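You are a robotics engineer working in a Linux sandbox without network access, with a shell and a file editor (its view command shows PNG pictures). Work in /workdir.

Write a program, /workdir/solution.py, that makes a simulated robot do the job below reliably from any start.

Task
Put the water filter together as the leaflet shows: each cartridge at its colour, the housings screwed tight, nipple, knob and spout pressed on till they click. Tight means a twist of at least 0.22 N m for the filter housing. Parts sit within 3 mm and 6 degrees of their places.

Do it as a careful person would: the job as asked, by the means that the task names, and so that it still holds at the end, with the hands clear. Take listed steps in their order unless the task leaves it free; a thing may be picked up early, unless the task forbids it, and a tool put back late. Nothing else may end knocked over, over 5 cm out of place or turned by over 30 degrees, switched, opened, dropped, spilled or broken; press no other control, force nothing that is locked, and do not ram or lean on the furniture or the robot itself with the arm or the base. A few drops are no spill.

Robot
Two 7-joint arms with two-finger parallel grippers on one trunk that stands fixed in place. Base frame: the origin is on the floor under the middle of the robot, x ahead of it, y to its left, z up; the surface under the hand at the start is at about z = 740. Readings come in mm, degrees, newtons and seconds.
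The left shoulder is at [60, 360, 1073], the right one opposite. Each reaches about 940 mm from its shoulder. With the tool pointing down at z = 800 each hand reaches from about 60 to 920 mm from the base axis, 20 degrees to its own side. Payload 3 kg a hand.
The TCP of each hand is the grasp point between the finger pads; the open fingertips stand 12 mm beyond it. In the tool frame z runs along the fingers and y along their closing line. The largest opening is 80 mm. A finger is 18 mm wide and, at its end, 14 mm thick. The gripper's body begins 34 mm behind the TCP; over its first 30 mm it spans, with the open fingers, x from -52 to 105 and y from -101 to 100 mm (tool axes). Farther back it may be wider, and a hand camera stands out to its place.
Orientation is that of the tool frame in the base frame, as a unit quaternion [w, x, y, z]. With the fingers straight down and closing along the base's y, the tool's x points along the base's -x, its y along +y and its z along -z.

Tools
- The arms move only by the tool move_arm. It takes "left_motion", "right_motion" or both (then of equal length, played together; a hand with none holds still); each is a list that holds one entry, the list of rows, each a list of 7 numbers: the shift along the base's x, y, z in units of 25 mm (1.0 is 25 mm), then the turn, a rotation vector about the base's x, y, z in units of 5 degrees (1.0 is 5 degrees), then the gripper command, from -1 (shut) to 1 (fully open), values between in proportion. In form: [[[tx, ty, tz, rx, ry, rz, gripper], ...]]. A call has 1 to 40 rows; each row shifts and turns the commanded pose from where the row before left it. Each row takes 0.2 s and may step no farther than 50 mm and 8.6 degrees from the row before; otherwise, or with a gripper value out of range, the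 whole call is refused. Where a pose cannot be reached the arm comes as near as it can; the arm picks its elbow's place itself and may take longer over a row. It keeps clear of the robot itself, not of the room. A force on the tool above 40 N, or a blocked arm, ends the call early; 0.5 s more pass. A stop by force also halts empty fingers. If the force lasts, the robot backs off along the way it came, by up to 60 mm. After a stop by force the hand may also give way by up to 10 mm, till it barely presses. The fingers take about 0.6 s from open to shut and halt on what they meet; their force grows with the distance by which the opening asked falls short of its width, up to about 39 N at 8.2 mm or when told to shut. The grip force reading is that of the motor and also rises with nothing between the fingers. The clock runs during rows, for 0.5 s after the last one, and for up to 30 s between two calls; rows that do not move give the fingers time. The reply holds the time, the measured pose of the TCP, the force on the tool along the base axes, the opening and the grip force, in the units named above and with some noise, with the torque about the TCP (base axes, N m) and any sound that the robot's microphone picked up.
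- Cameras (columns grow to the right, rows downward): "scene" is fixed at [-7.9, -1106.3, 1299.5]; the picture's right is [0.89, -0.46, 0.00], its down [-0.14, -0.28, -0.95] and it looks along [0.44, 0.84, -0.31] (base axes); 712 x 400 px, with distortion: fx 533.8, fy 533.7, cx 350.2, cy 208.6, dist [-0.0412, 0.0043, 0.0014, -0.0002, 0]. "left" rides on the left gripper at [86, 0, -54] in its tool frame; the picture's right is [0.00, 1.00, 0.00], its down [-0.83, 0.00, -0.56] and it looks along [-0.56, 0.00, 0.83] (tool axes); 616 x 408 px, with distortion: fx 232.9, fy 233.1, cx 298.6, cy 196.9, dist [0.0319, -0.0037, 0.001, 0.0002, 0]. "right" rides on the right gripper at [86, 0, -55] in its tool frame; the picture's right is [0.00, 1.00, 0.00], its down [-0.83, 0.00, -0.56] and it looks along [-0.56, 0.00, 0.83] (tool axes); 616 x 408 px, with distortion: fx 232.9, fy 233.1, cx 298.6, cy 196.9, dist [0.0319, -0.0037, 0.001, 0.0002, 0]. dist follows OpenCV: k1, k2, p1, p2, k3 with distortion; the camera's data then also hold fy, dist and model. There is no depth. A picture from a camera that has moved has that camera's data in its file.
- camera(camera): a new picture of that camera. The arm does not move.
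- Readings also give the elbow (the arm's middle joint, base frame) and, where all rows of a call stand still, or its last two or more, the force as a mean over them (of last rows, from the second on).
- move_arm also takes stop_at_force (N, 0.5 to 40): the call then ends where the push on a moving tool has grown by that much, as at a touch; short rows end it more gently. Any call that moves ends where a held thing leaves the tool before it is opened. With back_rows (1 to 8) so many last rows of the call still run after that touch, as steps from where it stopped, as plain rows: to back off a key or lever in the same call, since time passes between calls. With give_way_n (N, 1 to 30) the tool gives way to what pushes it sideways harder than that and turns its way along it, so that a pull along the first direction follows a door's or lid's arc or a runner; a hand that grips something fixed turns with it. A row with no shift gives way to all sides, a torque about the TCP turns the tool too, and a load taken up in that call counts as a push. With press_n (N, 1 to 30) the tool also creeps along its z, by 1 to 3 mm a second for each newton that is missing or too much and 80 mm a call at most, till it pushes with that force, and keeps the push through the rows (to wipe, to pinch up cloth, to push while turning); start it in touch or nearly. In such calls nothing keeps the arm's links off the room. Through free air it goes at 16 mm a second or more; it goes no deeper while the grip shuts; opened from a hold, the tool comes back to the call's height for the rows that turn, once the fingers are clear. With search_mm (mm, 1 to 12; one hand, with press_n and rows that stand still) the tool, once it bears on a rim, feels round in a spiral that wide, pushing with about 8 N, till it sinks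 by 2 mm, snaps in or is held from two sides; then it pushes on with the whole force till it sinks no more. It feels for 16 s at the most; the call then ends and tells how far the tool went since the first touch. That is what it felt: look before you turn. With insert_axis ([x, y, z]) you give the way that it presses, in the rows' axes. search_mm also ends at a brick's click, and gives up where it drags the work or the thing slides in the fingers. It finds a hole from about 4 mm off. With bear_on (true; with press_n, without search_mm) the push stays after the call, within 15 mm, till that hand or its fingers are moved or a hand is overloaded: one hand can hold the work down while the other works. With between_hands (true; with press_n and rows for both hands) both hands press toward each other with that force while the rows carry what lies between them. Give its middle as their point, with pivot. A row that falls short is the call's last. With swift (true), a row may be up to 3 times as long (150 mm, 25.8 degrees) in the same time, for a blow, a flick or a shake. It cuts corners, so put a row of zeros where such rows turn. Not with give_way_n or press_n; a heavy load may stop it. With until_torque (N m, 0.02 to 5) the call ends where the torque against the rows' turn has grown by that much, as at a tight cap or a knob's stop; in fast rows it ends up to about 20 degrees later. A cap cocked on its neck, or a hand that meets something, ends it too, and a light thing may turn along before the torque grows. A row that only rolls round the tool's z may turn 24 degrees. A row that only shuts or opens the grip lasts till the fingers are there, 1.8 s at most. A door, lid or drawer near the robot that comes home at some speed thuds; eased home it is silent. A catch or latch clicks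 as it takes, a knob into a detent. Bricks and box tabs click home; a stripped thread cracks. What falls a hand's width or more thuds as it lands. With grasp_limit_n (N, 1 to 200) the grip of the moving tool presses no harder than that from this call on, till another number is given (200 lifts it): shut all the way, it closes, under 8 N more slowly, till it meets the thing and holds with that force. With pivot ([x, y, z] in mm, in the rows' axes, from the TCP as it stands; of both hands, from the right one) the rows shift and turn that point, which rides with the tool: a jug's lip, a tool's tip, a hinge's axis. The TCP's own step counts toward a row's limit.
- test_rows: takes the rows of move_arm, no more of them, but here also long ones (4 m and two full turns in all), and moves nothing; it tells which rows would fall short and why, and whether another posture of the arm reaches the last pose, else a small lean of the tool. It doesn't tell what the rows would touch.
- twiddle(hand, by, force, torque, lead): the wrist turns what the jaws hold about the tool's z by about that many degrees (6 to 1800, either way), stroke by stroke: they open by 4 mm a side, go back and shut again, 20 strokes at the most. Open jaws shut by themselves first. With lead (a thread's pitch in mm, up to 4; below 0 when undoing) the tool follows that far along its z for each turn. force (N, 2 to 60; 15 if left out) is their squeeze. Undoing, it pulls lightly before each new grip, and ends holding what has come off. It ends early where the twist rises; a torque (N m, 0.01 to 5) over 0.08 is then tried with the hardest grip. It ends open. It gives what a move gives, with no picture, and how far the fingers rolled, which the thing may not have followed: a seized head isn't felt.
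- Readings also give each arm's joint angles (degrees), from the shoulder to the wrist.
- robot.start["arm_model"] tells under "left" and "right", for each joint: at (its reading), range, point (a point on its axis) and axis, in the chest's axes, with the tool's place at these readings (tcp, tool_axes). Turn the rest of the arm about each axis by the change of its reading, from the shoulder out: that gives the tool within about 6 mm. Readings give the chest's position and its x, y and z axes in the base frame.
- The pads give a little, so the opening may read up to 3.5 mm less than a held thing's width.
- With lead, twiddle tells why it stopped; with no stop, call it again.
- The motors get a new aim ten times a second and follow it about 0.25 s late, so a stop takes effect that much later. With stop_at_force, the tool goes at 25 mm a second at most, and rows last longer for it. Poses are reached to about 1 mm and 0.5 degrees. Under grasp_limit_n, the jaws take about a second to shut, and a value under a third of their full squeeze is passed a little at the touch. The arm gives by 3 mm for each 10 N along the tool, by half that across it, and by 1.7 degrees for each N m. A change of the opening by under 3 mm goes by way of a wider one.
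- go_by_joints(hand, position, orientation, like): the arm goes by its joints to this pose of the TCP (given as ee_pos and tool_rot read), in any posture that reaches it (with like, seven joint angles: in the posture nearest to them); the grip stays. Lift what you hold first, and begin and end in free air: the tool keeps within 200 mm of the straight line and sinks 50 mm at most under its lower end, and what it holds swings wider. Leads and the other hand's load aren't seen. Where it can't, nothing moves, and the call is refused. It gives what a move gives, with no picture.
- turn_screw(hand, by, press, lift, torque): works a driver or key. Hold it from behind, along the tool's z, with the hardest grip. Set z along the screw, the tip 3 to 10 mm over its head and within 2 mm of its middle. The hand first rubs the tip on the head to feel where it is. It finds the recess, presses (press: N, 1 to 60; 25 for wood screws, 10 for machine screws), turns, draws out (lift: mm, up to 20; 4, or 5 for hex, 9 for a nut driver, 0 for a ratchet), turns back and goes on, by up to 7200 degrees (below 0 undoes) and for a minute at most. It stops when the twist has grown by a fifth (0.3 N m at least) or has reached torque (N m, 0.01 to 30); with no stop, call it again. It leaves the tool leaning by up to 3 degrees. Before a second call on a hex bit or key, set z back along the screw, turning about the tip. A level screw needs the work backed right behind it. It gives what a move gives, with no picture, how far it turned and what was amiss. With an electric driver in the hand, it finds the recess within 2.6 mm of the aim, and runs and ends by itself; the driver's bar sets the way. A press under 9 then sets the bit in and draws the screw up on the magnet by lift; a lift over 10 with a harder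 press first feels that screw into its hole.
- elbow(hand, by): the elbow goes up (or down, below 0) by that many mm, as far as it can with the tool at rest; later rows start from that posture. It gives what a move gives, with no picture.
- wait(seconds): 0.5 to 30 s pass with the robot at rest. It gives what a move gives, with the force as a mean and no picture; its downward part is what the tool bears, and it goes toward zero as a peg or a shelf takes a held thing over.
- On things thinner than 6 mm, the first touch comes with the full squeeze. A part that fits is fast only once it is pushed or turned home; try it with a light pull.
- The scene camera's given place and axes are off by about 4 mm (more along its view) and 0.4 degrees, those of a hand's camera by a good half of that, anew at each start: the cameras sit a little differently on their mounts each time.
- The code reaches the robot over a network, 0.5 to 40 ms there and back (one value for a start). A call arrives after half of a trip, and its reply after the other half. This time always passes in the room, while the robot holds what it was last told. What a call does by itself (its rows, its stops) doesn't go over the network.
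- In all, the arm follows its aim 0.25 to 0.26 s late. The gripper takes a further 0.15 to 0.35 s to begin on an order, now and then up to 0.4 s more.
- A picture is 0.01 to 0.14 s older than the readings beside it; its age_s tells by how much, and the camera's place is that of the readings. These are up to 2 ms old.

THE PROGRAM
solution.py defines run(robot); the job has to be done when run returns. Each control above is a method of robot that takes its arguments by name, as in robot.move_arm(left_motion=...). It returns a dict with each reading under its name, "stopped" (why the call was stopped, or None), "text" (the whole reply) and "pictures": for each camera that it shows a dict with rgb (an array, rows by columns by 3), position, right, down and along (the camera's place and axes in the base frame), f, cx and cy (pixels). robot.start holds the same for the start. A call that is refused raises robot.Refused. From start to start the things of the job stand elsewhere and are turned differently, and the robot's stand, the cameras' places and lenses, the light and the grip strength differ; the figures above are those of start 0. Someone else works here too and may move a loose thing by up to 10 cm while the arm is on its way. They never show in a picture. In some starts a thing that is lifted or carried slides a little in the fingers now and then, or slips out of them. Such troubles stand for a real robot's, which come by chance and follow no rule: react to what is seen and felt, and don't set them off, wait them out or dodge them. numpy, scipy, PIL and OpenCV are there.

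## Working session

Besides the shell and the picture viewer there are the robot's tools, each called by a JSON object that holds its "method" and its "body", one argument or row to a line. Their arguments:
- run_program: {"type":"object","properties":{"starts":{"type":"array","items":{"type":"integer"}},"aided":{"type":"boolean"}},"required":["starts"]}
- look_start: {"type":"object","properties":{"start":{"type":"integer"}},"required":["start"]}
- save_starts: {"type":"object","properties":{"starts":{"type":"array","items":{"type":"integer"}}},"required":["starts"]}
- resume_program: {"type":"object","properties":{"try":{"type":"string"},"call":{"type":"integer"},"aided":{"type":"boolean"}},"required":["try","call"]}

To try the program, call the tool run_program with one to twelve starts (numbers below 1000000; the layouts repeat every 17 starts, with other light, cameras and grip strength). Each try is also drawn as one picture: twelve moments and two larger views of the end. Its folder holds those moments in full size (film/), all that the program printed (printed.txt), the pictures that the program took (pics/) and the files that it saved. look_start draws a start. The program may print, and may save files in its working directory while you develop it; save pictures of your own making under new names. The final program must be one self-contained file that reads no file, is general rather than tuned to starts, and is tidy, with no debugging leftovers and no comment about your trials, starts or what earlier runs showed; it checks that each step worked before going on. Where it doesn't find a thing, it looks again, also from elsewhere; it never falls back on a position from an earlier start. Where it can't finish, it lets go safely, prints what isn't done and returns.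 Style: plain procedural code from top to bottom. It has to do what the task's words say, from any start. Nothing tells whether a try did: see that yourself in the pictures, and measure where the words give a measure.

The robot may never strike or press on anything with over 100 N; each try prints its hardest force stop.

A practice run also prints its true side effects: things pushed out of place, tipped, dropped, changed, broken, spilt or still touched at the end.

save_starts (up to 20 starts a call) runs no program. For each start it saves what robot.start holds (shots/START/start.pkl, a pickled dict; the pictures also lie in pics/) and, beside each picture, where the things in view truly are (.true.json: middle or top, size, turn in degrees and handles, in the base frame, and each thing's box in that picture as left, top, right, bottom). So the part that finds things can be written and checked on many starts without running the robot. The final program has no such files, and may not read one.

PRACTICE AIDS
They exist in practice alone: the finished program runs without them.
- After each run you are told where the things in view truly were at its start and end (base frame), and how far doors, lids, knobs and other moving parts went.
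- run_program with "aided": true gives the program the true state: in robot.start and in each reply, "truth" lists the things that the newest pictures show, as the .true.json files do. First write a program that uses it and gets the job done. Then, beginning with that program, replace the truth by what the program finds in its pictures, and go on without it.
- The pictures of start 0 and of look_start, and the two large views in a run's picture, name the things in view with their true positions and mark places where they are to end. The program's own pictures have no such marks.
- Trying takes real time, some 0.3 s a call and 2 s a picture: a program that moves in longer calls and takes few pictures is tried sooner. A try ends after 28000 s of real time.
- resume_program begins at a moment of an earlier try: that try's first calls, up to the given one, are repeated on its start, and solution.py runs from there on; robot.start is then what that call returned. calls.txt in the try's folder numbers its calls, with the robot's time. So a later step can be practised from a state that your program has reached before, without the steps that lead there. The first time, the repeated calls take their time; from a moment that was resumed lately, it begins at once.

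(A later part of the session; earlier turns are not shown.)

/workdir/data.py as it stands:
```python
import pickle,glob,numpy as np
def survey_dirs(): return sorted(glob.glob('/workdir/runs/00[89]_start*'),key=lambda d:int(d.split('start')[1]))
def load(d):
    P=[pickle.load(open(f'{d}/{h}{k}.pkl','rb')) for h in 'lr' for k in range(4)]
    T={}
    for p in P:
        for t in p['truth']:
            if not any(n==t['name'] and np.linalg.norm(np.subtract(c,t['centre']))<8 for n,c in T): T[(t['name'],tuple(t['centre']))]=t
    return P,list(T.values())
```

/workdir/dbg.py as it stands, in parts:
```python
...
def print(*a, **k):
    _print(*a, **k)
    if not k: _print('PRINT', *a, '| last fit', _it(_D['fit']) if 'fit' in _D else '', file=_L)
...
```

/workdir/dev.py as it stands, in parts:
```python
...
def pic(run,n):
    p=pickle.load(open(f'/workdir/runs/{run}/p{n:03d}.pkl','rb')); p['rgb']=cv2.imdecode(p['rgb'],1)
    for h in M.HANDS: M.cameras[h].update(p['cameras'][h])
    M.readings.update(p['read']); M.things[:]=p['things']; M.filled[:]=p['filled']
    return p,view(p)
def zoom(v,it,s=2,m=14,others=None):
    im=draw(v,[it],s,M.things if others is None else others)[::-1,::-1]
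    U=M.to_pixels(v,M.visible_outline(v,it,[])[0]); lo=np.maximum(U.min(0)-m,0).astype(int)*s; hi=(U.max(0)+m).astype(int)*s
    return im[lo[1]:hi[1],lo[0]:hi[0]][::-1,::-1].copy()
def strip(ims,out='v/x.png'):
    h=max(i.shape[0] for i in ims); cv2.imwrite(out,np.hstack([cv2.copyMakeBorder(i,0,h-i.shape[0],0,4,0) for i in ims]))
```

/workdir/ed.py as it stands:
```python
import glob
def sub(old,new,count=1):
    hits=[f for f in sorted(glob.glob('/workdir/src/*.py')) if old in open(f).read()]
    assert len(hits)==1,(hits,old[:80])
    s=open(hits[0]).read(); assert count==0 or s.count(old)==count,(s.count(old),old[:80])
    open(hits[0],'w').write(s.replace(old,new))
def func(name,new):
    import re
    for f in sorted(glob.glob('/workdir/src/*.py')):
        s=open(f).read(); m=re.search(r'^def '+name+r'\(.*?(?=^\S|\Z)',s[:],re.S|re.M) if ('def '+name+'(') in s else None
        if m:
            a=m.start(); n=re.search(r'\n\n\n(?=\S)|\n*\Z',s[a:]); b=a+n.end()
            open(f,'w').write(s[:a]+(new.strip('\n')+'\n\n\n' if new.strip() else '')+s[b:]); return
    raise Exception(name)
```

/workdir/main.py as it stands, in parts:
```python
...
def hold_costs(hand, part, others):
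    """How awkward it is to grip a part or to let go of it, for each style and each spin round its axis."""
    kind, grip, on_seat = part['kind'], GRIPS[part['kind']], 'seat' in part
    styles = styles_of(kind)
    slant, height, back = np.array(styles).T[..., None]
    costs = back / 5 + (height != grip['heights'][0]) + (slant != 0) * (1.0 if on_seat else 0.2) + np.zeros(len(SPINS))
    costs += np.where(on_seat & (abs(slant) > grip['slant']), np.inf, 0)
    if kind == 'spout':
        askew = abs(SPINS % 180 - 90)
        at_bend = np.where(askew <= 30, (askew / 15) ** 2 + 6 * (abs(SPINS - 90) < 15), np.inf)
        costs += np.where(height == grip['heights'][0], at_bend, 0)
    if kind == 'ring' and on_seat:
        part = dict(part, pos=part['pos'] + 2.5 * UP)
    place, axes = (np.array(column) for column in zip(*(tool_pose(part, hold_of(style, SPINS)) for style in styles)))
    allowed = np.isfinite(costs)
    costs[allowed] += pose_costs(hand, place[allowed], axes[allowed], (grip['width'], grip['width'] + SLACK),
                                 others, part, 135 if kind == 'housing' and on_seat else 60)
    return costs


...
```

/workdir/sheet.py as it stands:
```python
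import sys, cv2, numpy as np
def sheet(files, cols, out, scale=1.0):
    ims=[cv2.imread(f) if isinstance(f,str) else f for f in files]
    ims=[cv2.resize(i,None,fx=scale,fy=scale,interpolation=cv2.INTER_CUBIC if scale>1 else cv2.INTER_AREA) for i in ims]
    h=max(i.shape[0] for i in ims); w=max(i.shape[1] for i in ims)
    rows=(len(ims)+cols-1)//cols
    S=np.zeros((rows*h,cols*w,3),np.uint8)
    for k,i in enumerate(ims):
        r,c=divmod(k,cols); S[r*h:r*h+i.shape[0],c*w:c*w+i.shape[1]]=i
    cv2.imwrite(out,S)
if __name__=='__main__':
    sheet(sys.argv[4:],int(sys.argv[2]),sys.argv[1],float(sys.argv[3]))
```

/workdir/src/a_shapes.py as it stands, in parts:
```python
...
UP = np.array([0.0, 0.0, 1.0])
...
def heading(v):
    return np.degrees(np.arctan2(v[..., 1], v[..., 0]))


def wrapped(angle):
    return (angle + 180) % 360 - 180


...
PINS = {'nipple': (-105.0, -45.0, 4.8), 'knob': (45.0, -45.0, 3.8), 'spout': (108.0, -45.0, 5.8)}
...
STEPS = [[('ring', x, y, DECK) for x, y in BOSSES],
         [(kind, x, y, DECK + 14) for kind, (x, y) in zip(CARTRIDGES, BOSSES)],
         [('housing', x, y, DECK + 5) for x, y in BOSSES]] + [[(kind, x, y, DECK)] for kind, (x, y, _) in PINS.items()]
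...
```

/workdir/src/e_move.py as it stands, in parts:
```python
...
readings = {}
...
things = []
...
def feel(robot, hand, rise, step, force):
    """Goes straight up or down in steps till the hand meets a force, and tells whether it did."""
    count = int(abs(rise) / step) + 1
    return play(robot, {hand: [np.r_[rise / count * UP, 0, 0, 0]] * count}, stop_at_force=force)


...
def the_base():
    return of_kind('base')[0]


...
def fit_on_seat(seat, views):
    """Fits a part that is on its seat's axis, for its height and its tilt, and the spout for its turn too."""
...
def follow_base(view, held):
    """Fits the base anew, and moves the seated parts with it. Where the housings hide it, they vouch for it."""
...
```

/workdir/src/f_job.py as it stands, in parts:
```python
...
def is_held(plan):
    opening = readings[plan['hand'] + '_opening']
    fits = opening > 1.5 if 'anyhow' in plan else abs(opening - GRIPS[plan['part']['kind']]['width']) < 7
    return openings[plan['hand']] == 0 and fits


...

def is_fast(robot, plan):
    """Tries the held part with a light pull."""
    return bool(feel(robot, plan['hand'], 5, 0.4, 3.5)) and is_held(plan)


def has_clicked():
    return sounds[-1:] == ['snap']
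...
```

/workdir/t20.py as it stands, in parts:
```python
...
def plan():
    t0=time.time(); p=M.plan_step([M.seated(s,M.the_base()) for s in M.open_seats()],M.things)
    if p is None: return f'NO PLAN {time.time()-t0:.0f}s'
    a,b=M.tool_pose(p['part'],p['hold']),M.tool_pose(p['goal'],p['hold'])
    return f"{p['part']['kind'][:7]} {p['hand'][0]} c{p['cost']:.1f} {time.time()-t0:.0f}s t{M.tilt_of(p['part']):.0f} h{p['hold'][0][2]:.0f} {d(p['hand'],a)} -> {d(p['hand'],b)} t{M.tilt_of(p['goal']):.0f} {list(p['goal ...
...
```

```bash
cd /workdir && cat > e4.py <<'E'
from ed import *
sub('''    if kind == 'ring' and on_seat:
        part = dict(part, pos=part['pos'] + 2.5 * UP)
''','''    if on_seat:
        # A ring may fall the last bit, but the fingers must stay off the deck while they press a part home.
        part = dict(part, pos=part['pos'] + UP * (2.5 if kind == 'ring' else -2 if kind in PINS else 0))
''')
func('is_fast','''
def is_fast(robot, plan):
    """Tries the held part with a light pull, on top of what it takes to undo any push."""
    push = max(readings[plan['hand'] + '_wrist_force'][2], 0)
    return bool(feel(robot, plan['hand'], 5 + push / 2, 0.4, min(3.5 + push, 40))) and is_held(plan)
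''')
E
python3 e4.py; grep " close spout" runs/01[5-7]*/log.txt runs/02[24]*/log.txt | grep "truetilt[0-9] " | sed 's/runs.//; s/.log.txt: close spout//' | awk '{split($0,a,"err\\["); split(a[2],e,"[ \\]]"); if (e[1]*e[1]+e[2]*e[2]>6 || e[3]*e[3]>9) print}' | cut -c1-170; sed -n '/^CARRY.* spout /,$p' runs/024_start109/log.txt | grep -v "pic [0-9]" | sed 's/ j\[[^]]*\] e[0-9]*//' | grep -v "o79\|o80" | cut -c1-170
```

```text
015_start1 [648.8 -299.5 748.3] t1.8 m0.70 s0.8 sure0.53 err[-0.1 2.7 0.2] truetilt2 yaw-99.0 moved [0.1 1.4 0.0]
015_start12 [546.0 -339.4 745.1] t1.2 m0.67 s0.8 sure0.51 err[1.8 2.8 -3.0] truetilt1 yaw-101.0 moved [0.8 2.7 0.0]
015_start12 [545.5 -347.3 748.8] t2.7 m0.65 s0.9 sure0.50 err[0.5 -2.8 0.3] truetilt1 yaw-101.0 moved [-0.2 0.3 0.0]
016_start32 [683.3 -352.0 747.6] t1.5 m0.79 s0.8 sure0.60 err[4.0 0.3 -0.7] truetilt1 yaw-89.0 moved [2.8 -0.7 -0.0]
017_start38 [568.8 -279.9 746.6] t0.0 m0.51 s0.8 sure0.36 err[1.8 0.7 -13.9] truetilt1 yaw-92.0 moved [3.8 2.4 0.0]
017_start41 [556.8 -385.3 745.4] t0.0 m0.47 s0.8 sure0.36 err[-4.8 -1.3 -2.0] truetilt2 yaw42.0 moved [3.0 0.9 0.0]
022_start57 [726.0 179.6 772.1] t2.5 m0.71 s0.9 sure0.55 err[-3.4 -6.1 -0.6] truetilt4 yaw86.0 moved [-0.2 -0.5 0.0]
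022_start59 [526.3 -347.8 746.4] t0.7 m0.43 s0.7 sure0.32 err[-7.0 4.4 -13.1] truetilt4 yaw10.0 moved [-2.1 4.1 0.0]
024_start109 [444.5 21.1 796.0] t107.0 m0.40 s2.8 sure0.37 err[-137.7 12.6 -66.8] truetilt1 yaw0.0 moved [0.0 0.0 0.0]
024_start111 [532.3 -436.8 740.8] t4.5 m0.40 s0.8 sure0.30 err[7.9 6.9 -7.9] truetilt4 yaw-90.0 moved [6.7 1.9 0.0]
024_start115 [581.3 -421.5 744.5] t1.4 m0.76 s0.8 sure0.58 err[2.4 1.8 -3.6] truetilt1 yaw-88.0 moved [1.7 0.8 -0.0]
CARRY #283 real819 spout right c3.6 h151 [551 -385 899] lean2 yaw12 -> [678 36 923] lean0 yaw109 ('spout', 108.0, -45.0, 32.0)
 close spout [555.8 -384.2 748.0] t1.6 m0.74 s0.8 sure0.56 err[0.6 0.3 -0.2] truetilt1 yaw-97.0 moved [0.4 0.5 -0.0]
    #286 t724 r 2  p[551.8 -384.0 948.8] F[-1 -0 1] o26.8 
    #287 t726 r 10 stop_=6 p[550.3 -384.0 904.5] F[0 0 0] o26.8 
    #288 t727 r 2  p[551.9 -384.7 899.1] F[0 1 0] o26.8 
    #289 t728 r 1 grasp=200 p[551.9 -384.7 899.1] F[1 -1 -0] o10.4 
    #290 t731 r 9 stop_=10 p[552.5 -384.0 931.9] F[-1 1 -1] o10.4 
    #291 t733 r 17  p[629.0 -124.6 955.0] F[0 1 -1] o0.1 stopped in row 11 (right hand): the held thing left the tool
PRINT Looking again: a move was stopped: stopped in row 11 (right hand): the held thing left the tool; the commanded pose is now the measured one | last fit spout [555.8 
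    #292 t734 r 1 grasp=200 p[629.1 -127.9 955.0] F[-0 -0 -1] o16.0 
    #293 t737 r 11 stop_=15 p[628.5 -128.0 1004.3] F[0 0 -0] o16.0 
    #294 t741 r 18  p[398.5 -639.0 1119.5] F[-0 0 0] o16.0 
SURVEY 11 real861  spo [603 -263 762] t93 0.71
CARRY #306 real868 spout right c22.1 h61 [604 -323 762] lean19 yaw91 -> [552 -383 808] lean75 yaw120 
 close spout [602.9 -262.6 762.4] t93.4 m0.76 s3.4 sure0.71 err[2.3 0.5 0.9] truetilt92 yaw90.0 moved [0.0 0.0 0.0]
    #310 t778 r 2  p[603.5 -323.6 811.5] F[-0 0 0] o26.4 
    #311 t780 r 10 stop_=6 p[604.4 -322.8 766.7] F[0 0 0] o26.4 
    #312 t781 r 2  p[603.5 -323.8 762.9] F[-2 2 3] o26.5 
    #313 t782 r 1 grasp=200 p[603.6 -323.8 762.6] F[-0 -0 2] o10.0 
    #314 t784 r 9 stop_=10 p[603.8 -324.3 793.8] F[-1 0 -1] o10.0 
    #315 t789 r 21  p[551.9 -382.2 857.6] F[0 -0 -0] o10.0 
    #316 t790 r elbow by=300 p[551.3 -383.0 857.0] F[0 -0 -0] o10.0 right hand out of reach, approached as far as the arm can: row 1
 inhand shift[0.6 -0.2 1.9] turn[0.1 0.8 0.2] m0.73 err[1.2 -1.8 -0.3] truetilt1 yaw-64.0
    #318 t793 r 3  p[552.5 -381.6 839.2] F[-0 0 -1] o10.0 
    #319 t793 r 1  p[552.5 -381.6 839.3] F[-0 0 0] o10.0 
    #320 t794 r 1  p[551.0 -381.6 839.0] F[0 -0 0] o10.0 
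    #321 t795 r 1  p[551.1 -381.6 839.0] F[0 1 -0] o10.0 
    #322 t796 r 1  p[551.8 -382.2 839.1] F[-0 0 -1] o10.0 
    #323 t797 r 40 stop_=7 p[552.1 -382.2 835.9] F[0 0 1] o10.0 stopped in row 6 (right hand): touch
    #324 t809 r 4 press=8 searc=4 p[553.5 -379.5 820.6] F[-2 -0 1] o10.0 the right tool went since the first touch: [1.7, 2.3, -14.9] | stopped in row 4 (right hand): it 
    #325 t810 r 16 stop_=6 p[553.5 -379.5 820.6] F[-1 0 -0] o10.0 stopped in row 3 (right hand): touch
    #326 t811 r 1 grasp=200 p[553.5 -379.5 820.6] F[-0 0 -0] o26.9 
    #327 t814 r 9  p[535.6 -345.9 886.5] F[0 -0 -1] o26.9 
 study spout [556.1 -384.3 749.3] t3.0 m0.65 s2.4 sure0.59 err[0.6 0.1 0.2] truetilt3 yaw-57.0 [-0.05 -0.03 1.00]
CARRY #333 real923 spout right c3.6 h151 [549 -388 900] lean3 yaw13 -> [677 35 923] lean0 yaw68 ('spout', 108.0, -45.0, 32.0)
 close spout [556.5 -384.6 749.3] t3.0 m0.74 s0.8 sure0.56 err[0.8 -0.1 0.2] truetilt3 yaw-57.0 moved [0.4 -0.3 -0.0]
    #336 t837 r 2  p[549.7 -388.9 948.8] F[-1 -0 -0] o27.5 
    #337 t839 r 10 stop_=6 p[549.3 -388.6 903.9] F[1 0 -1] o27.5 
    #338 t840 r 2  p[550.0 -388.1 900.3] F[-0 0 -0] o27.5 
    #339 t841 r 1 grasp=200 p[549.9 -388.1 900.4] F[1 0 0] o10.6 
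    #340 t844 r 9 stop_=10 p[549.7 -388.2 932.6] F[0 -0 -1] o10.6 
    #341 t847 r 15  p[678.2 34.7 959.2] F[-0 -0 -1] o10.6 
 inhand shift[0.3 0.0 0.2] turn[0.3 0.5 0.3] m0.47 err[0.2 0.7 0.9] truetilt1 yaw-1.0
 base base [570.7 83.5 740.0] t0.0 m0.89 s0.4 sure0.52 err[0.7 1.5 -0.0] truetilt0 yaw-1.0 h-1.5
    #343 t849 r 3  p[677.8 35.7 940.3] F[-0 0 -1] o10.6 
    #344 t850 r 1  p[677.7 35.8 940.4] F[-1 -1 -0] o10.6 
    #345 t854 r 27 stop_=7 p[677.6 36.3 924.5] F[2 0 -2] o10.6 heard: snap | stopped in row 19 (right hand): touch
    #346 t857 r 18 stop_=12 p[677.7 36.4 924.5] F[-1 0 -1] o10.6 stopped in row 12 (right hand): touch
    #347 t859 r 13 stop_=3.5 p[677.7 36.3 924.5] F[-0 -0 -1] o10.6 stopped in row 6 (right hand): touch
    #348 t860 r 1 grasp=200 p[677.7 36.3 924.6] F[-1 -0 0] o26.6 
    #349 t862 r 7  p[677.6 36.5 979.0] F[-1 -1 1] o26.6 
 base base [570.5 83.6 740.0] t0.0 m0.89 s0.3 sure0.51 err[0.6 1.5 -0.0] truetilt0 yaw-1.0 h-1.6
 onseat spout [677.3 35.6 771.9] t0.1 m0.50 s0.9 sure0.39 err[-3.1 0.8 -0.6] truetilt0 yaw-1.0 off [0.0 -0.0 -0.0]
PRINT Looking again: the spout does not look right on its seat | last fit spout [677.3 35.6 771.9] t0.1 m0.30 s0.9 sure0.00 err[13.4 4.0 -0.5] truetilt0 yaw-1.0
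    #351 t865 r 11 stop_=15 p[677.1 36.7 1028.7] F[1 -0 0] o26.6 
    #352 t870 r 22  p[399.2 -641.2 1122.0] F[-0 -0 0] o26.6 
    #353 t871 r elbow by=300 p[399.6 -640.7 1121.6] F[1 0 0] o26.6 right hand out of reach, approached as far as the arm can: row 1
 onseat spout [677.1 35.0 772.2] t0.2 m0.58 s3.4 sure0.54 err[-0.2 0.3 -0.2] truetilt0 yaw-1.0 off [-0.0 0.1 -0.0]
SURVEY 11 real975  spo [677 35 772] t0 0.54
CARRY #365 real975 spout left c-25.0 h151 [678 35 923] lean0 yaw-91 -> [677 35 923] lean0 yaw-92 ('spout', 108.0, -45.0, 32.0)
 close spout [676.8 36.1 772.2] t0.2 m0.59 s0.9 sure0.46 err[-1.1 1.4 -0.2] truetilt0 yaw-1.0 moved [-0.2 1.1 -0.0]
    #369 t892 l 2  p[677.0 36.6 972.3] F[-1 0 -1] o26.7 
    #370 t895 l 10 stop_=6 p[676.9 36.1 928.5] F[-1 1 0] o26.7 
    #371 t896 l 2  p[677.3 36.4 922.8] F[0 0 0] o26.7 
    #372 t897 l 1 grasp=200 p[677.3 36.5 922.8] F[1 -1 -1] o10.6 
    #373 t899 l 13 stop_=3.5 p[677.4 36.5 922.8] F[0 -1 1] o10.6 stopped in row 8 (left hand): touch
    #374 t900 l 2  p[677.3 36.4 922.8] F[-1 -0 -0] o10.6 
    #375 t903 l 18 stop_=12 p[677.3 36.4 922.8] F[-0 1 -0] o10.6 stopped in row 11 (left hand): touch
    #376 t905 l 13 stop_=3.5 p[677.3 36.5 922.8] F[-1 0 0] o10.6 stopped in row 9 (left hand): touch
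    #377 t906 l 1 grasp=200 p[677.5 36.4 923.1] F[0 0 -0] o27.5 heard: pop
    #378 t908 l 7  p[676.5 36.1 977.4] F[-1 -0 -1] o27.5 
PRINT Looking again: the spout came loose again | last fit spout [676.7 33.4 772.2] t0.2 m0.59 s0.9 sure0.54 err[-1.3 -1.3 -0.2] truetilt0 yaw-1.0
    #379 t910 l 11 stop_=15 p[676.7 36.2 1027.1] F[1 0 -0] o27.5 
    #380 t915 l 20  p[402.2 639.3 1120.5] F[-0 0 1] o27.5 
SURVEY 11 real1058  spo [442 12 756] t92 0.47
 study spout [444.5 21.1 796.0] t107.0 m0.40 s2.8 sure0.37 err[-137.7 12.6 -66.8] truetilt1 yaw0.0 [0.96 -0.05 -0.29]
CARRY #399 real1098 spout right c10.2 h67 [509 16 780] lean34 yaw-15 -> [590 -136 774] lean34 yaw30 
 close spout [444.5 21.1 796.0] t107.0 m0.40 s2.8 sure0.37 err[-137.7 12.6 -66.8] truetilt1 yaw0.0 moved [0.0 0.0 0.0]
    #402 t998 r 2  p[508.7 15.6 829.4] F[0 -0 0] o20.5 
    #403 t1001 r 10 stop_=6 p[509.7 15.5 784.6] F[0 0 -0] o20.5 
    #404 t1002 r 2  p[508.9 15.0 779.2] F[-0 -0 1] o20.5 
    #405 t1003 r 1 grasp=200 p[509.4 14.3 782.0] F[-1 -2 3] o0.1 stopped in row 1 (right hand): the force on the tool passed its limit at 40 N (the readings are from afte
PRINT Looking again: the spout is not in the fingers | last fit knob [613.9 36.8 771.9] t0.2 m0.87 s1.0 sure0.00 err[-0.1 -0.3 -0.1] truetilt0 yaw-53.0
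    #406 t1004 r 1 grasp=200 p[509.3 14.4 781.7] F[-0 -0 0] o16.2 
    #407 t1006 r 11 stop_=15 p[509.4 14.1 831.0] F[1 1 -0] o16.2 
    #408 t1011 r 22  p[399.9 -641.6 1119.1] F[0 1 -0] o16.2 
 onseat spout [677.1 35.1 772.2] t0.7 m0.52 s2.7 sure0.47 err[-0.1 -0.1 0.4] truetilt1 yaw-1.0 off [-0.0 -0.1 -0.0]
SURVEY 11 real1140  spo [677 35 772] t1 0.54
CARRY #420 real1141 spout right c-21.4 h151 [677 32 923] lean1 yaw68 -> [677 35 923] lean0 yaw68 ('spout', 108.0, -45.0, 32.0)
 close spout [677.1 35.0 772.3] t1.0 m0.46 s0.9 sure0.36 err[-0.8 -0.5 0.4] truetilt1 yaw-1.0 moved [0.1 -0.0 0.0]
    #424 t1043 r 2  p[677.3 32.6 973.4] F[0 0 -1] o26.7 
    #425 t1046 r 10 stop_=6 p[678.3 33.0 928.7] F[-0 0 0] o26.7 
    #426 t1046 r 2  p[677.7 32.2 923.0] F[-0 0 0] o26.7 
    #427 t1048 r 1 grasp=200 p[677.2 34.5 923.2] F[0 5 -0] o10.5 heard: snap
    #428 t1050 r 13 stop_=3.5 p[677.2 34.5 923.2] F[0 4 -0] o10.5 stopped in row 9 (right hand): touch
    #429 t1051 r 2  p[677.7 33.5 923.2] F[1 7 -0] o10.5 
    #430 t1054 r 18 stop_=12 p[677.3 34.6 923.1] F[-1 5 -0] o10.5 stopped in row 13 (right hand): touch
    #431 t1056 r 13 stop_=3.5 p[677.3 34.6 923.1] F[-1 4 0] o10.5 stopped in row 9 (right hand): touch
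    #432 t1058 r 1 grasp=200 p[676.8 34.1 923.0] F[0 0 1] o27.3 
    #433 t1060 r 7  p[677.2 32.9 977.5] F[-1 -0 0] o27.3 
 base base [571.1 83.7 740.3] t0.0 m0.90 s0.3 sure0.52 err[0.1 0.7 0.3] truetilt0 yaw-2.0 h-2.0
 onseat spout [677.4 34.9 772.3] t0.2 m0.50 s0.9 sure0.39 err[0.1 0.2 -0.1] truetilt0 yaw0.0 off [-0.0 -0.0 0.0]
    #435 t1066 r 22  p[399.2 -639.9 1120.7] F[-1 0 -0] o27.3 
SURVEY 12 real1186  
PRINT The water filter is put together. | last fit spout [677.3 33.7 772.2] t0.3 m0.59 s2.7 sure0.00 err[-0.2 -0.8 -0.1] truetilt0 yaw0.0
```

```bash
cd /workdir && export OMP_NUM_THREADS=1 && cat > t39.py <<'E'
from dev import *
wg=M.without_glare
C=[];S=[]
for d in sorted(glob.glob('runs/01[5-9]_*')+glob.glob('runs/02[0-24]_*')):
    L=open(d+'/log.txt').read().split('\n')
    for i,l in enumerate(L):
        if l.startswith(' onseat spout') and L[i-1].startswith(' base') and 'pic' in L[i-2]: C.append((d[5:],int(L[i-2].split()[2])))
        if '024' in d and (l.startswith('SURVEY 12') or l.startswith('SURVEY 11') and '109' in d): S.append((d[5:],[int(x.split()[2]) for x in L[:i] if ' pic ' in x][-8:]))
ims=[]
for d,n in C:
    p,v=pic(d,n)
    M.follow_base(v,p['plan']['goal']); T={t['name']:t['yaw'] for t in p['truth']}; row=[]
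    for g in (lambda v:v,wg):
        M.without_glare=g; part=M.fit_on_seat(M.STEPS[-1][0],[v])
        row+=[M.wrapped(M.heading(part['rot'][:,0])-T['swivel spout']),part['match']]
        if d=='024_start109': ims.append(zoom(g(v),part,3,26))
    if abs(row[0])>1.5 or '024' in d: print(d,n,np.array(row))
strip(ims)
for d,ns in S:
    vs=[pic(d,n)[1] for n in ns]; st=pic(d,ns[0]-1); M.things[:]=[t for t in M.things if t['kind']!='spout']; row=[]
    for g in (lambda v:v,wg):
        M.without_glare=g; part=M.fit_on_seat(M.STEPS[-1][0],vs); row+=[M.wrapped(M.heading(part['rot'][:,0])-M.heading(M.the_base()['rot'][:,0])),part['match'],part['sure']]
    print('survey',d,ns[0],np.array(row))
E
python3 t39.py
```

```text
015_start9 59 [ 1.67  0.69 -0.63  0.69]
016_start23 60 [-2.31  0.66  0.16  0.7 ]
016_start25 63 [1.87 0.66 1.1  0.61]
017_start46 133 [-3.19  0.66 -1.55  0.63]
018_start41 10 [-1.93  0.66 -0.58  0.71]
021_start43 26 [ 1.56  0.75 -1.    0.72]
022_start51 95 [ 1.75  0.65 -0.85  0.68]
022_start57 142 [-1.79  0.4  -1.1   0.42]
024_start108 103 [1.02 0.63 0.52 0.63]
024_start108 121 [0.8  0.74 0.63 0.72]
024_start109 74 [-4.98  0.5  -5.78  0.5 ]
024_start109 105 [-0.91  0.48 -0.46  0.5 ]
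024_start110 69 [1.36 0.69 0.65 0.65]
024_start111 70 [-0.45  0.6  -0.39  0.61]
024_start112 52 [-0.54  0.76 -0.36  0.77]
024_start113 57 [-0.48  0.71 -0.47  0.7 ]
024_start114 57 [-0.65  0.62 -0.73  0.61]
024_start115 81 [0.35 0.69 0.59 0.71]
024_start116 56 [-0.97  0.72 -0.97  0.72]
survey 024_start108 122 [-3.52  0.58  0.44 -3.53  0.58  0.44]
survey 024_start109 59 [-20.08   0.14   0.07 -20.08   0.14   0.07]
survey 024_start109 75 [0.34 0.58 0.55 0.44 0.57 0.53]
survey 024_start109 84 [2.89 0.41 0.24 2.94 0.42 0.25]
survey 024_start109 96 [0.2  0.57 0.52 1.81 0.52 0.47]
survey 024_start109 106 [1.1  0.59 0.54 1.46 0.55 0.5 ]
survey 024_start110 70 [ 0.68  0.66  0.56 -6.85  0.66  0.56]
survey 024_start111 71 [3.59 0.58 0.52 3.05 0.55 0.49]
survey 024_start112 53 [0.28 0.55 0.5  0.43 0.51 0.46]
survey 024_start113 58 [1.16 0.76 0.71 1.12 0.73 0.68]
survey 024_start114 58 [-0.06  0.61  0.55 -2.87  0.53  0.48]
survey 024_start115 82 [1.09 0.56 0.52 0.42 0.58 0.53]
survey 024_start116 57 [-0.45  0.63  0.56  0.61  0.62  0.55]
```

View /workdir/v/x.png

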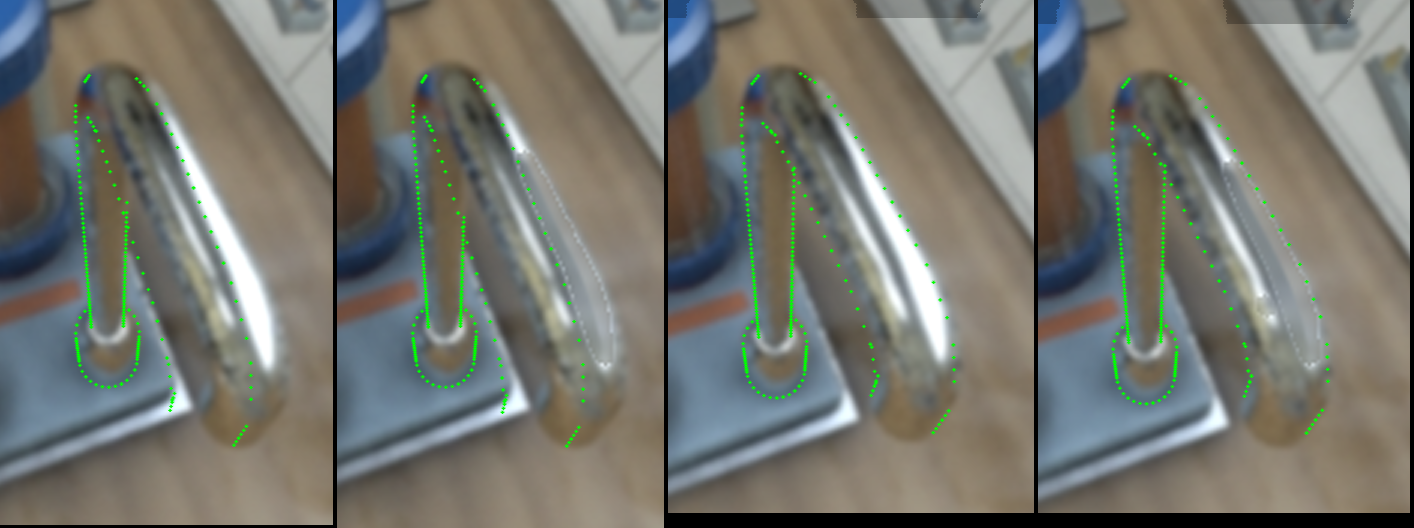

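```bash
cd /workdir && ls && wc -l src/*.py && grep -n "without_glare" src/*.py && cat build.py
```

```text
ba.py
build.py
cam.py
crop.py
ctx.sh
data.py
dbg.py
dev.py
e1.py
e2.py
e3.py
e4.py
e5.py
e6.py
e7.py
e8.py
ed.py
film.py
inh.py
lib0.py
main.py
pics
runs
sheet.py
shots
solution.py
solution_023.py
src
src_016
src_017
src_022
src_023
start0
t1.py
t10.py
t11.py
t12.py
t13.py
t14.py
t15.py
t16.py
t17.py
t18.py
t19.py
t2.py
t20.py
t21.py
t22.py
t23.py
t24.py
t25.py
t26.py
t27.py
t28.py
t29.py
t3.py
t30.py
t31.py
t32.py
t33.py
t34.py
t35.py
t36.py
t37.py
t38.py
t39.py
t4.py
t5.py
t6.py
t7.py
t8.py
t9.py
top.py
unused.py
v
vs.py
vw.py
  320 src/a_shapes.py
  322 src/b_vision.py
  194 src/c_search.py
  379 src/d_plan.py
  330 src/e_move.py
  284 src/f_job.py
 1829 total
src/b_vision.py:226:def without_glare(view):
src/e_move.py:129:        views = [without_glare(view) for view in views]
import sys,glob,os
src=''.join(open(f).read() for f in sorted(glob.glob('/workdir/src/[a-z]_*.py')))
if sys.argv[1]=='final': open('/workdir/solution.py','w').write(src)
else:
    st=open(sys.argv[2],'rb').read() if len(sys.argv)>2 else None
    open('/workdir/solution.py','w').write(src+open('/workdir/dbg.py').read()+f'_MAXSURVEY = {sys.argv[1]}\n_STATE = {st!r}\n'+os.environ.get('X','')+'\n')
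```

```bash
cd /workdir && cat src/f_job.py
```

```text
# ---------------------------------------------------------------- handling a part

# How far above its seat a part meets what it goes over.
MOUTHS = {'ring': 14, 'housing': 9, 'socket': 27, **dict.fromkeys(CARTRIDGES, 16), **dict.fromkeys(PINS, 14)}
TIGHT = 0.33
PITCH = 3
IN_FINGERS = (0.25, 0.1, 0.2, 0.3, 1, 1)


def is_held(plan):
    opening = readings[plan['hand'] + '_opening']
    fits = opening > 1.5 if 'anyhow' in plan else abs(opening - GRIPS[plan['part']['kind']]['width']) < 7
    return openings[plan['hand']] == 0 and fits


def check_held(plan):
    if not is_held(plan):
        raise Setback(f"the {plan['part']['kind']} is not in the fingers")


def held_part(plan):
    place, axes = pose_of(plan['hand'])
    rot = axes @ plan['hold'][1].T
    return thing(plan['part']['kind'], place - rot @ plan['hold'][0], rot)


def height_over(plan, goal):
    return held_part(plan)['pos'][2] - goal['pos'][2]


def load_of(plan, spare=0):
    """Points on the held part in the tool frame, or as much farther out as it may hang."""
    return (SHAPES[plan['part']['kind']]['skin'] - plan['hold'][0]) @ plan['hold'][1] + vec(0, 0, spare)


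def grip(robot, plan):
    """Goes to a loose part, makes sure that it and its neighbours are still there, and grips it."""
    hand, loose, kind = plan['hand'], plan['loose'], plan['loose']['kind']
    take_turn(robot, hand)
    travel(robot, hand, above(tool_pose(plan['part'], plan['hold']), 60))
    fitted, view = look_closely(robot, hand, loose)
    for item in things if plan['wary'] else ():
        if item['kind'] in GRIPS and 0 < norm(item['pos'] - loose['pos']) < 250 and seems_gone(item, [view]):
            raise Setback(f"the {item['kind']} is no longer where it was")
    change, offset = fitted['rot'] @ loose['rot'].T, plan['part']['pos'] - loose['pos']
    plan['part'] = thing(kind, fitted['pos'] + change @ offset, change @ plan['part']['rot'])
    pose = tool_pose(plan['part'], plan['hold'])
    openings[hand] = plan['opening']
    go(robot, {hand: [above(pose, 50)]})
    if feel(robot, hand, -45, 5, 6):
        raise Setback(f'the hand touched something on its way to the {kind}')
    align(robot, hand, pose, pose[0], 1)
    set_fingers(robot, hand, 0, GRIPS[kind]['squeeze'])
    check_held(plan)
    forget(loose)


def release(robot, plan):
    """Lets go and lifts the hand. The fingers first leave the deck round a ring, or come from under the gooseneck."""
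    hand, kind = plan['hand'], plan['part']['kind']
    if kind == 'ring':
        go(robot, {hand: [above(pose_of(hand), 2.5)]})
    set_fingers(robot, hand, plan['opening'])
    place, axes = pose_of(hand)
    clear = place - axes[:, 2] * 40 * (kind == 'spout' and axes[2, 2] > -0.6), axes
    go(robot, {hand: [clear, above(clear, 55)]}, 14)


def check_grip(robot, plan):
    """Looks how the part lies in the fingers, where it may have swung or slid the way that was down."""
    check_held(plan)
    view, (place, axes), held = look(robot, plan['hand']), pose_of(plan['hand']), held_part(plan)
    was_up = held['rot'] @ plan['part']['rot'][2]
    shifts = [aside * np.cross(axes[:, 1], was_up) for aside in (0, -3.5, 3.5)]
    shifts += [-drop * up for up in [UP, was_up][:1 + (was_up[2] < 0.9)] for drop in range(2, 17, 2)]
    guesses = []
    for shift in shifts:
        for angle in (0, -7, 7, -14, 14) if 'seat' in plan['goal'] or 'in_socket' in plan['goal'] else (0,):
            part = dict(held)
            displace(part, np.r_[shift, angle * axes[:, 1]], place, np.eye(3))
            part = fit(part, [view], things, IN_FINGERS, (7, 4, 2), place, axes)
            evidence = (part['match'] - 0.3) * min(part['seen'] / 0.6, 1)
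            guesses.append((evidence - 0.04 * norm(np.r_[shift, 3 * angle]) ** 0.4, part))
    part = max(guesses, key=lambda guess: guess[0])[1]
    if part['match'] < 0.25:
        raise Setback(f"the {part['kind']} lies askew in the fingers")
    plan['hold'] = (place - part['pos']) @ part['rot'], part['rot'].T @ axes
    return view


def set_down(robot, plan, goal):
    """Puts the held part down on a free spot."""
    hand, kind = plan['hand'], goal['kind']
    spare = 40 * ('anyhow' in plan)
    travel(robot, hand, above(tool_pose(goal, plan['hold']), 40 + spare), load_of(plan, spare))
    if goal is plan['goal'] and not spare:
        check_grip(robot, plan)
    align(robot, hand, above(tool_pose(goal, plan['hold']), 33 + spare), goal['pos'] + (33 + spare) * UP, 1)
    if not feel(robot, hand, -25 - spare, 3, 4):
        feel(robot, hand, -22, 1, 3)
    release(robot, plan)
    if spare:
        raise Setback(f'the {kind} was pulled out of a tight spot')
    axis = goal['rot'][:, 2]
    rest = swing(axis, UP if axis[2] > 0.7 else unit(axis * vec(1, 1, 0)))
    things.append(rested(kind, middle_of(goal), turn(rest) @ goal['rot'], things))


def aim(robot, plan, height):
    """Looks at the held part and its seat or socket together, and brings the part to a height right over that."""
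    goal, base = plan['goal'], the_base()
    spin = base['rot'].T @ goal['rot']
    view = check_grip(robot, plan)
    if 'seat' in goal:
        follow_base(view, held_part(plan))
        goal.update(seated(goal['seat'], base), rot=base['rot'] @ spin)
    else:
        socket = fit(of_kind('socket')[0], [view], [held_part(plan)], CLOSE_BY[:5] + (0.01,))
        goal['pos'] = point_of(socket, *SOCKET)
    align(robot, plan['hand'], above(tool_pose(goal, plan['hold']), height), goal['pos'] + height * UP, 0.55)


def lower_onto_seat(robot, plan):
    """Lowers the held part over its boss, spigot or pin, or into the socket, feeling round if it lands on top."""
    hand, goal, kind = plan['hand'], plan['goal'], plan['goal']['kind']
    mouth = MOUTHS[kind if 'seat' in goal else 'socket']
    over = height_of(CARTRIDGES[0]) * (kind == 'housing')
    travel(robot, hand, above(tool_pose(goal, plan['hold']), mouth + over + 22), load_of(plan))
    if over:
        aim(robot, plan, mouth + over + 8)
        if feel(robot, hand, -20, 2, 4) or feel(robot, hand, mouth + 15 - height_over(plan, goal), 5, 5):
            raise Setback('the housing did not go over the cartridge')
    for _ in range(4):
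        aim(robot, plan, mouth + 4)
        feel(robot, hand, -mouth - 12, 1, 7)
        check_held(plan)
        if height_over(plan, goal) > mouth - (1 if over else 6):
            play(robot, {hand: np.repeat(STILL, 4, 0)}, press_n=8, search_mm=4, insert_axis=[0, 0, -1])
        if height_over(plan, goal) < mouth - (0 if over else 6):
            return
        go(robot, {hand: [above(pose_of(hand), 18)]}, 6)
    raise Setback(f'the {kind} did not go onto its seat')


def is_fast(robot, plan):
    """Tries the held part with a light pull, on top of what it takes to undo any push."""
    push = max(readings[plan['hand'] + '_wrist_force'][2], 0)
    return bool(feel(robot, plan['hand'], 5 + push / 2, 0.4, min(3.5 + push, 40))) and is_held(plan)


def has_clicked():
    return sounds[-1:] == ['snap']


def click_home(robot, plan):
    """Presses harder and harder till the part has clicked, and stays so through a light pull."""
    for force in (12, 20, 28):
        feel(robot, plan['hand'], -6 - force / 2, 0.7, force)
        if has_clicked() and is_fast(robot, plan) and has_clicked():
            return
    raise Setback(f"the {plan['goal']['kind']} did not click home")


def screw_tight(robot, plan, started):
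    """Lets the housing settle on its thread and screws it down. Takes it in hand again if it jams or doesn't bite."""
    hand = plan['hand']
    set_fingers(robot, hand, 70)
    cap = point_of(plan['goal'], 0, 0, GRIPS['housing']['heights'][0] + 7)
    align(robot, hand, (cap, turn(heading(-pose_of(hand)[1][:, 0]) * UP) @ DOWN), cap, 0.55)
    stopped = note(robot.twiddle(hand=hand, by=1080, force=30, torque=TIGHT, lead=PITCH))
    tight, turned = 'torque' in (stopped or ''), abs(readings.get('fingers rolled', 0))
    if tight and (started or turned > 500):
        return
    if tight:
        note(robot.twiddle(hand=hand, by=-turned - 180, force=40, lead=-PITCH))
    set_fingers(robot, hand, 0)
    raise Setback('the housing did not screw down')


def check_seat(robot, plan):
    """Makes sure that the part that was let go sits on its seat as it should, and counts the seat as filled."""
    kind, seat = plan['goal']['kind'], plan['goal']['seat']
    if kind in PINS and not has_clicked():
        raise Setback(f'the {kind} came loose again')
    view = look(robot, plan['hand'])
    follow_base(view, plan['goal'])
    part, home = fit_on_seat(seat, [view]), seated(seat, the_base())
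    askew = norm(turn_of(part['rot'] @ home['rot'].T)) > 3.5 if kind == 'spout' else tilt_of(part) > 5
    if part['match'] < 0.3 or norm(part['pos'] - home['pos']) > 3 or askew:
        raise Setback(f'the {kind} does not look right on its seat')
    filled.append(seat)
    things.append(home)


def carry(robot, plan):
    """Takes a part to its seat and fastens it there, or to the spot from which it is to be gripped anew."""
    hand, goal, kind = plan['hand'], plan['goal'], plan['goal']['kind']
    grip(robot, plan)
    started = norm((goal['pos'] - plan['part']['pos'])[:2]) < 5 and is_fast(robot, plan)
    sounds[:] = ['snap'] if started else []
    if not started:
        if feel(robot, hand, 32, 4, 10):
            raise Setback(f"the {kind} did not come up: {readings['stopped']}")
        if 'seat' not in goal and 'in_socket' not in goal:
            set_down(robot, plan, goal)
            return
        lower_onto_seat(robot, plan)
    if 'in_socket' in goal:
        feel(robot, hand, -height_over(plan, goal) - 3, 1, 6)
        release(robot, plan)
        things.append(thing(kind, goal['pos'], goal['rot']))
        return
    if kind == 'housing':
        screw_tight(robot, plan, started)
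    if kind == 'spout' and started:
        go(robot, {hand: [tool_pose(dict(goal, pos=plan['part']['pos']), plan['hold'])]}, 6)
    if kind in PINS:
        click_home(robot, plan)
    release(robot, plan)
    check_seat(robot, plan)


def back_out(robot, plan):
    """After a setback, puts a part that is still in the hand back where it was, and lifts the hand clear."""
    hand = plan['hand']
    mishaps[hand].append(tool_pose(plan['goal' if openings[hand] == 0 else 'part'], plan['hold']))
    try:
        if is_held(plan) and not is_fast(robot, plan):
            set_down(robot, plan, plan['part'])
    except (Setback, robot.Refused) as trouble:
        print('Could not put the part back:', trouble)
        if is_held(plan):
            feel(robot, hand, TABLE + 12 - pose_of(hand)[0][2], 3, 4)
    if openings[hand] == 0:
        set_fingers(robot, hand, readings[hand + '_opening'] + SLACK)
    feel(robot, hand, 50, 5, 15)


# ---------------------------------------------------------------- the job

def begin(robot):
    note(robot.start)
    things.clear()
    filled.clear()
    for hand in HANDS:
        shoulders[hand] = vec(*readings['chest position']) + vec(60, 360 * SIDES[hand], 0)
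        cameras[hand].update(place=CAMERA_PLACE, axes=CAMERA_AXES, cast={})
        openings[hand] = 80
        mishaps[hand].clear()


def run(robot):
    begin(robot)
    setbacks, in_a_row, surveyed = 0, 0, False
    for _ in range(120):
        plan = None
        try:
            if not surveyed:
                survey(robot, setbacks)
            surveyed, seats = True, open_seats()
            if not seats:
                break
            for part in [part for part in things if part['kind'] in [seat[0] for seat in seats] and needs_study(part)]:
                study(robot, part)
            plan = plan_step([seated(seat, the_base()) for seat in seats], things)
            if plan is None:
                raise Setback(f'no {seats[0][0]} was found that can be brought to its seat')
            plan['wary'] = in_a_row % 2 == 0
            carry(robot, plan)
            in_a_row, surveyed = 0, bool(open_seats())
        except (Setback, robot.Refused) as trouble:
            print('Looking again:', trouble)
            setbacks, in_a_row, surveyed = setbacks + 1, in_a_row + 1, False
            if plan:
                back_out(robot, plan)
            if in_a_row == 10:
                break
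    for hand in HANDS:
        try:
            park(robot, hand)
        except (Setback, robot.Refused) as trouble:
            print('Could not park:', trouble)
    missing = [seat[0] for step in STEPS for seat in step if seat not in filled]
    print('Not done: ' + ', '.join(missing) if missing else 'The water filter is put together.')
```

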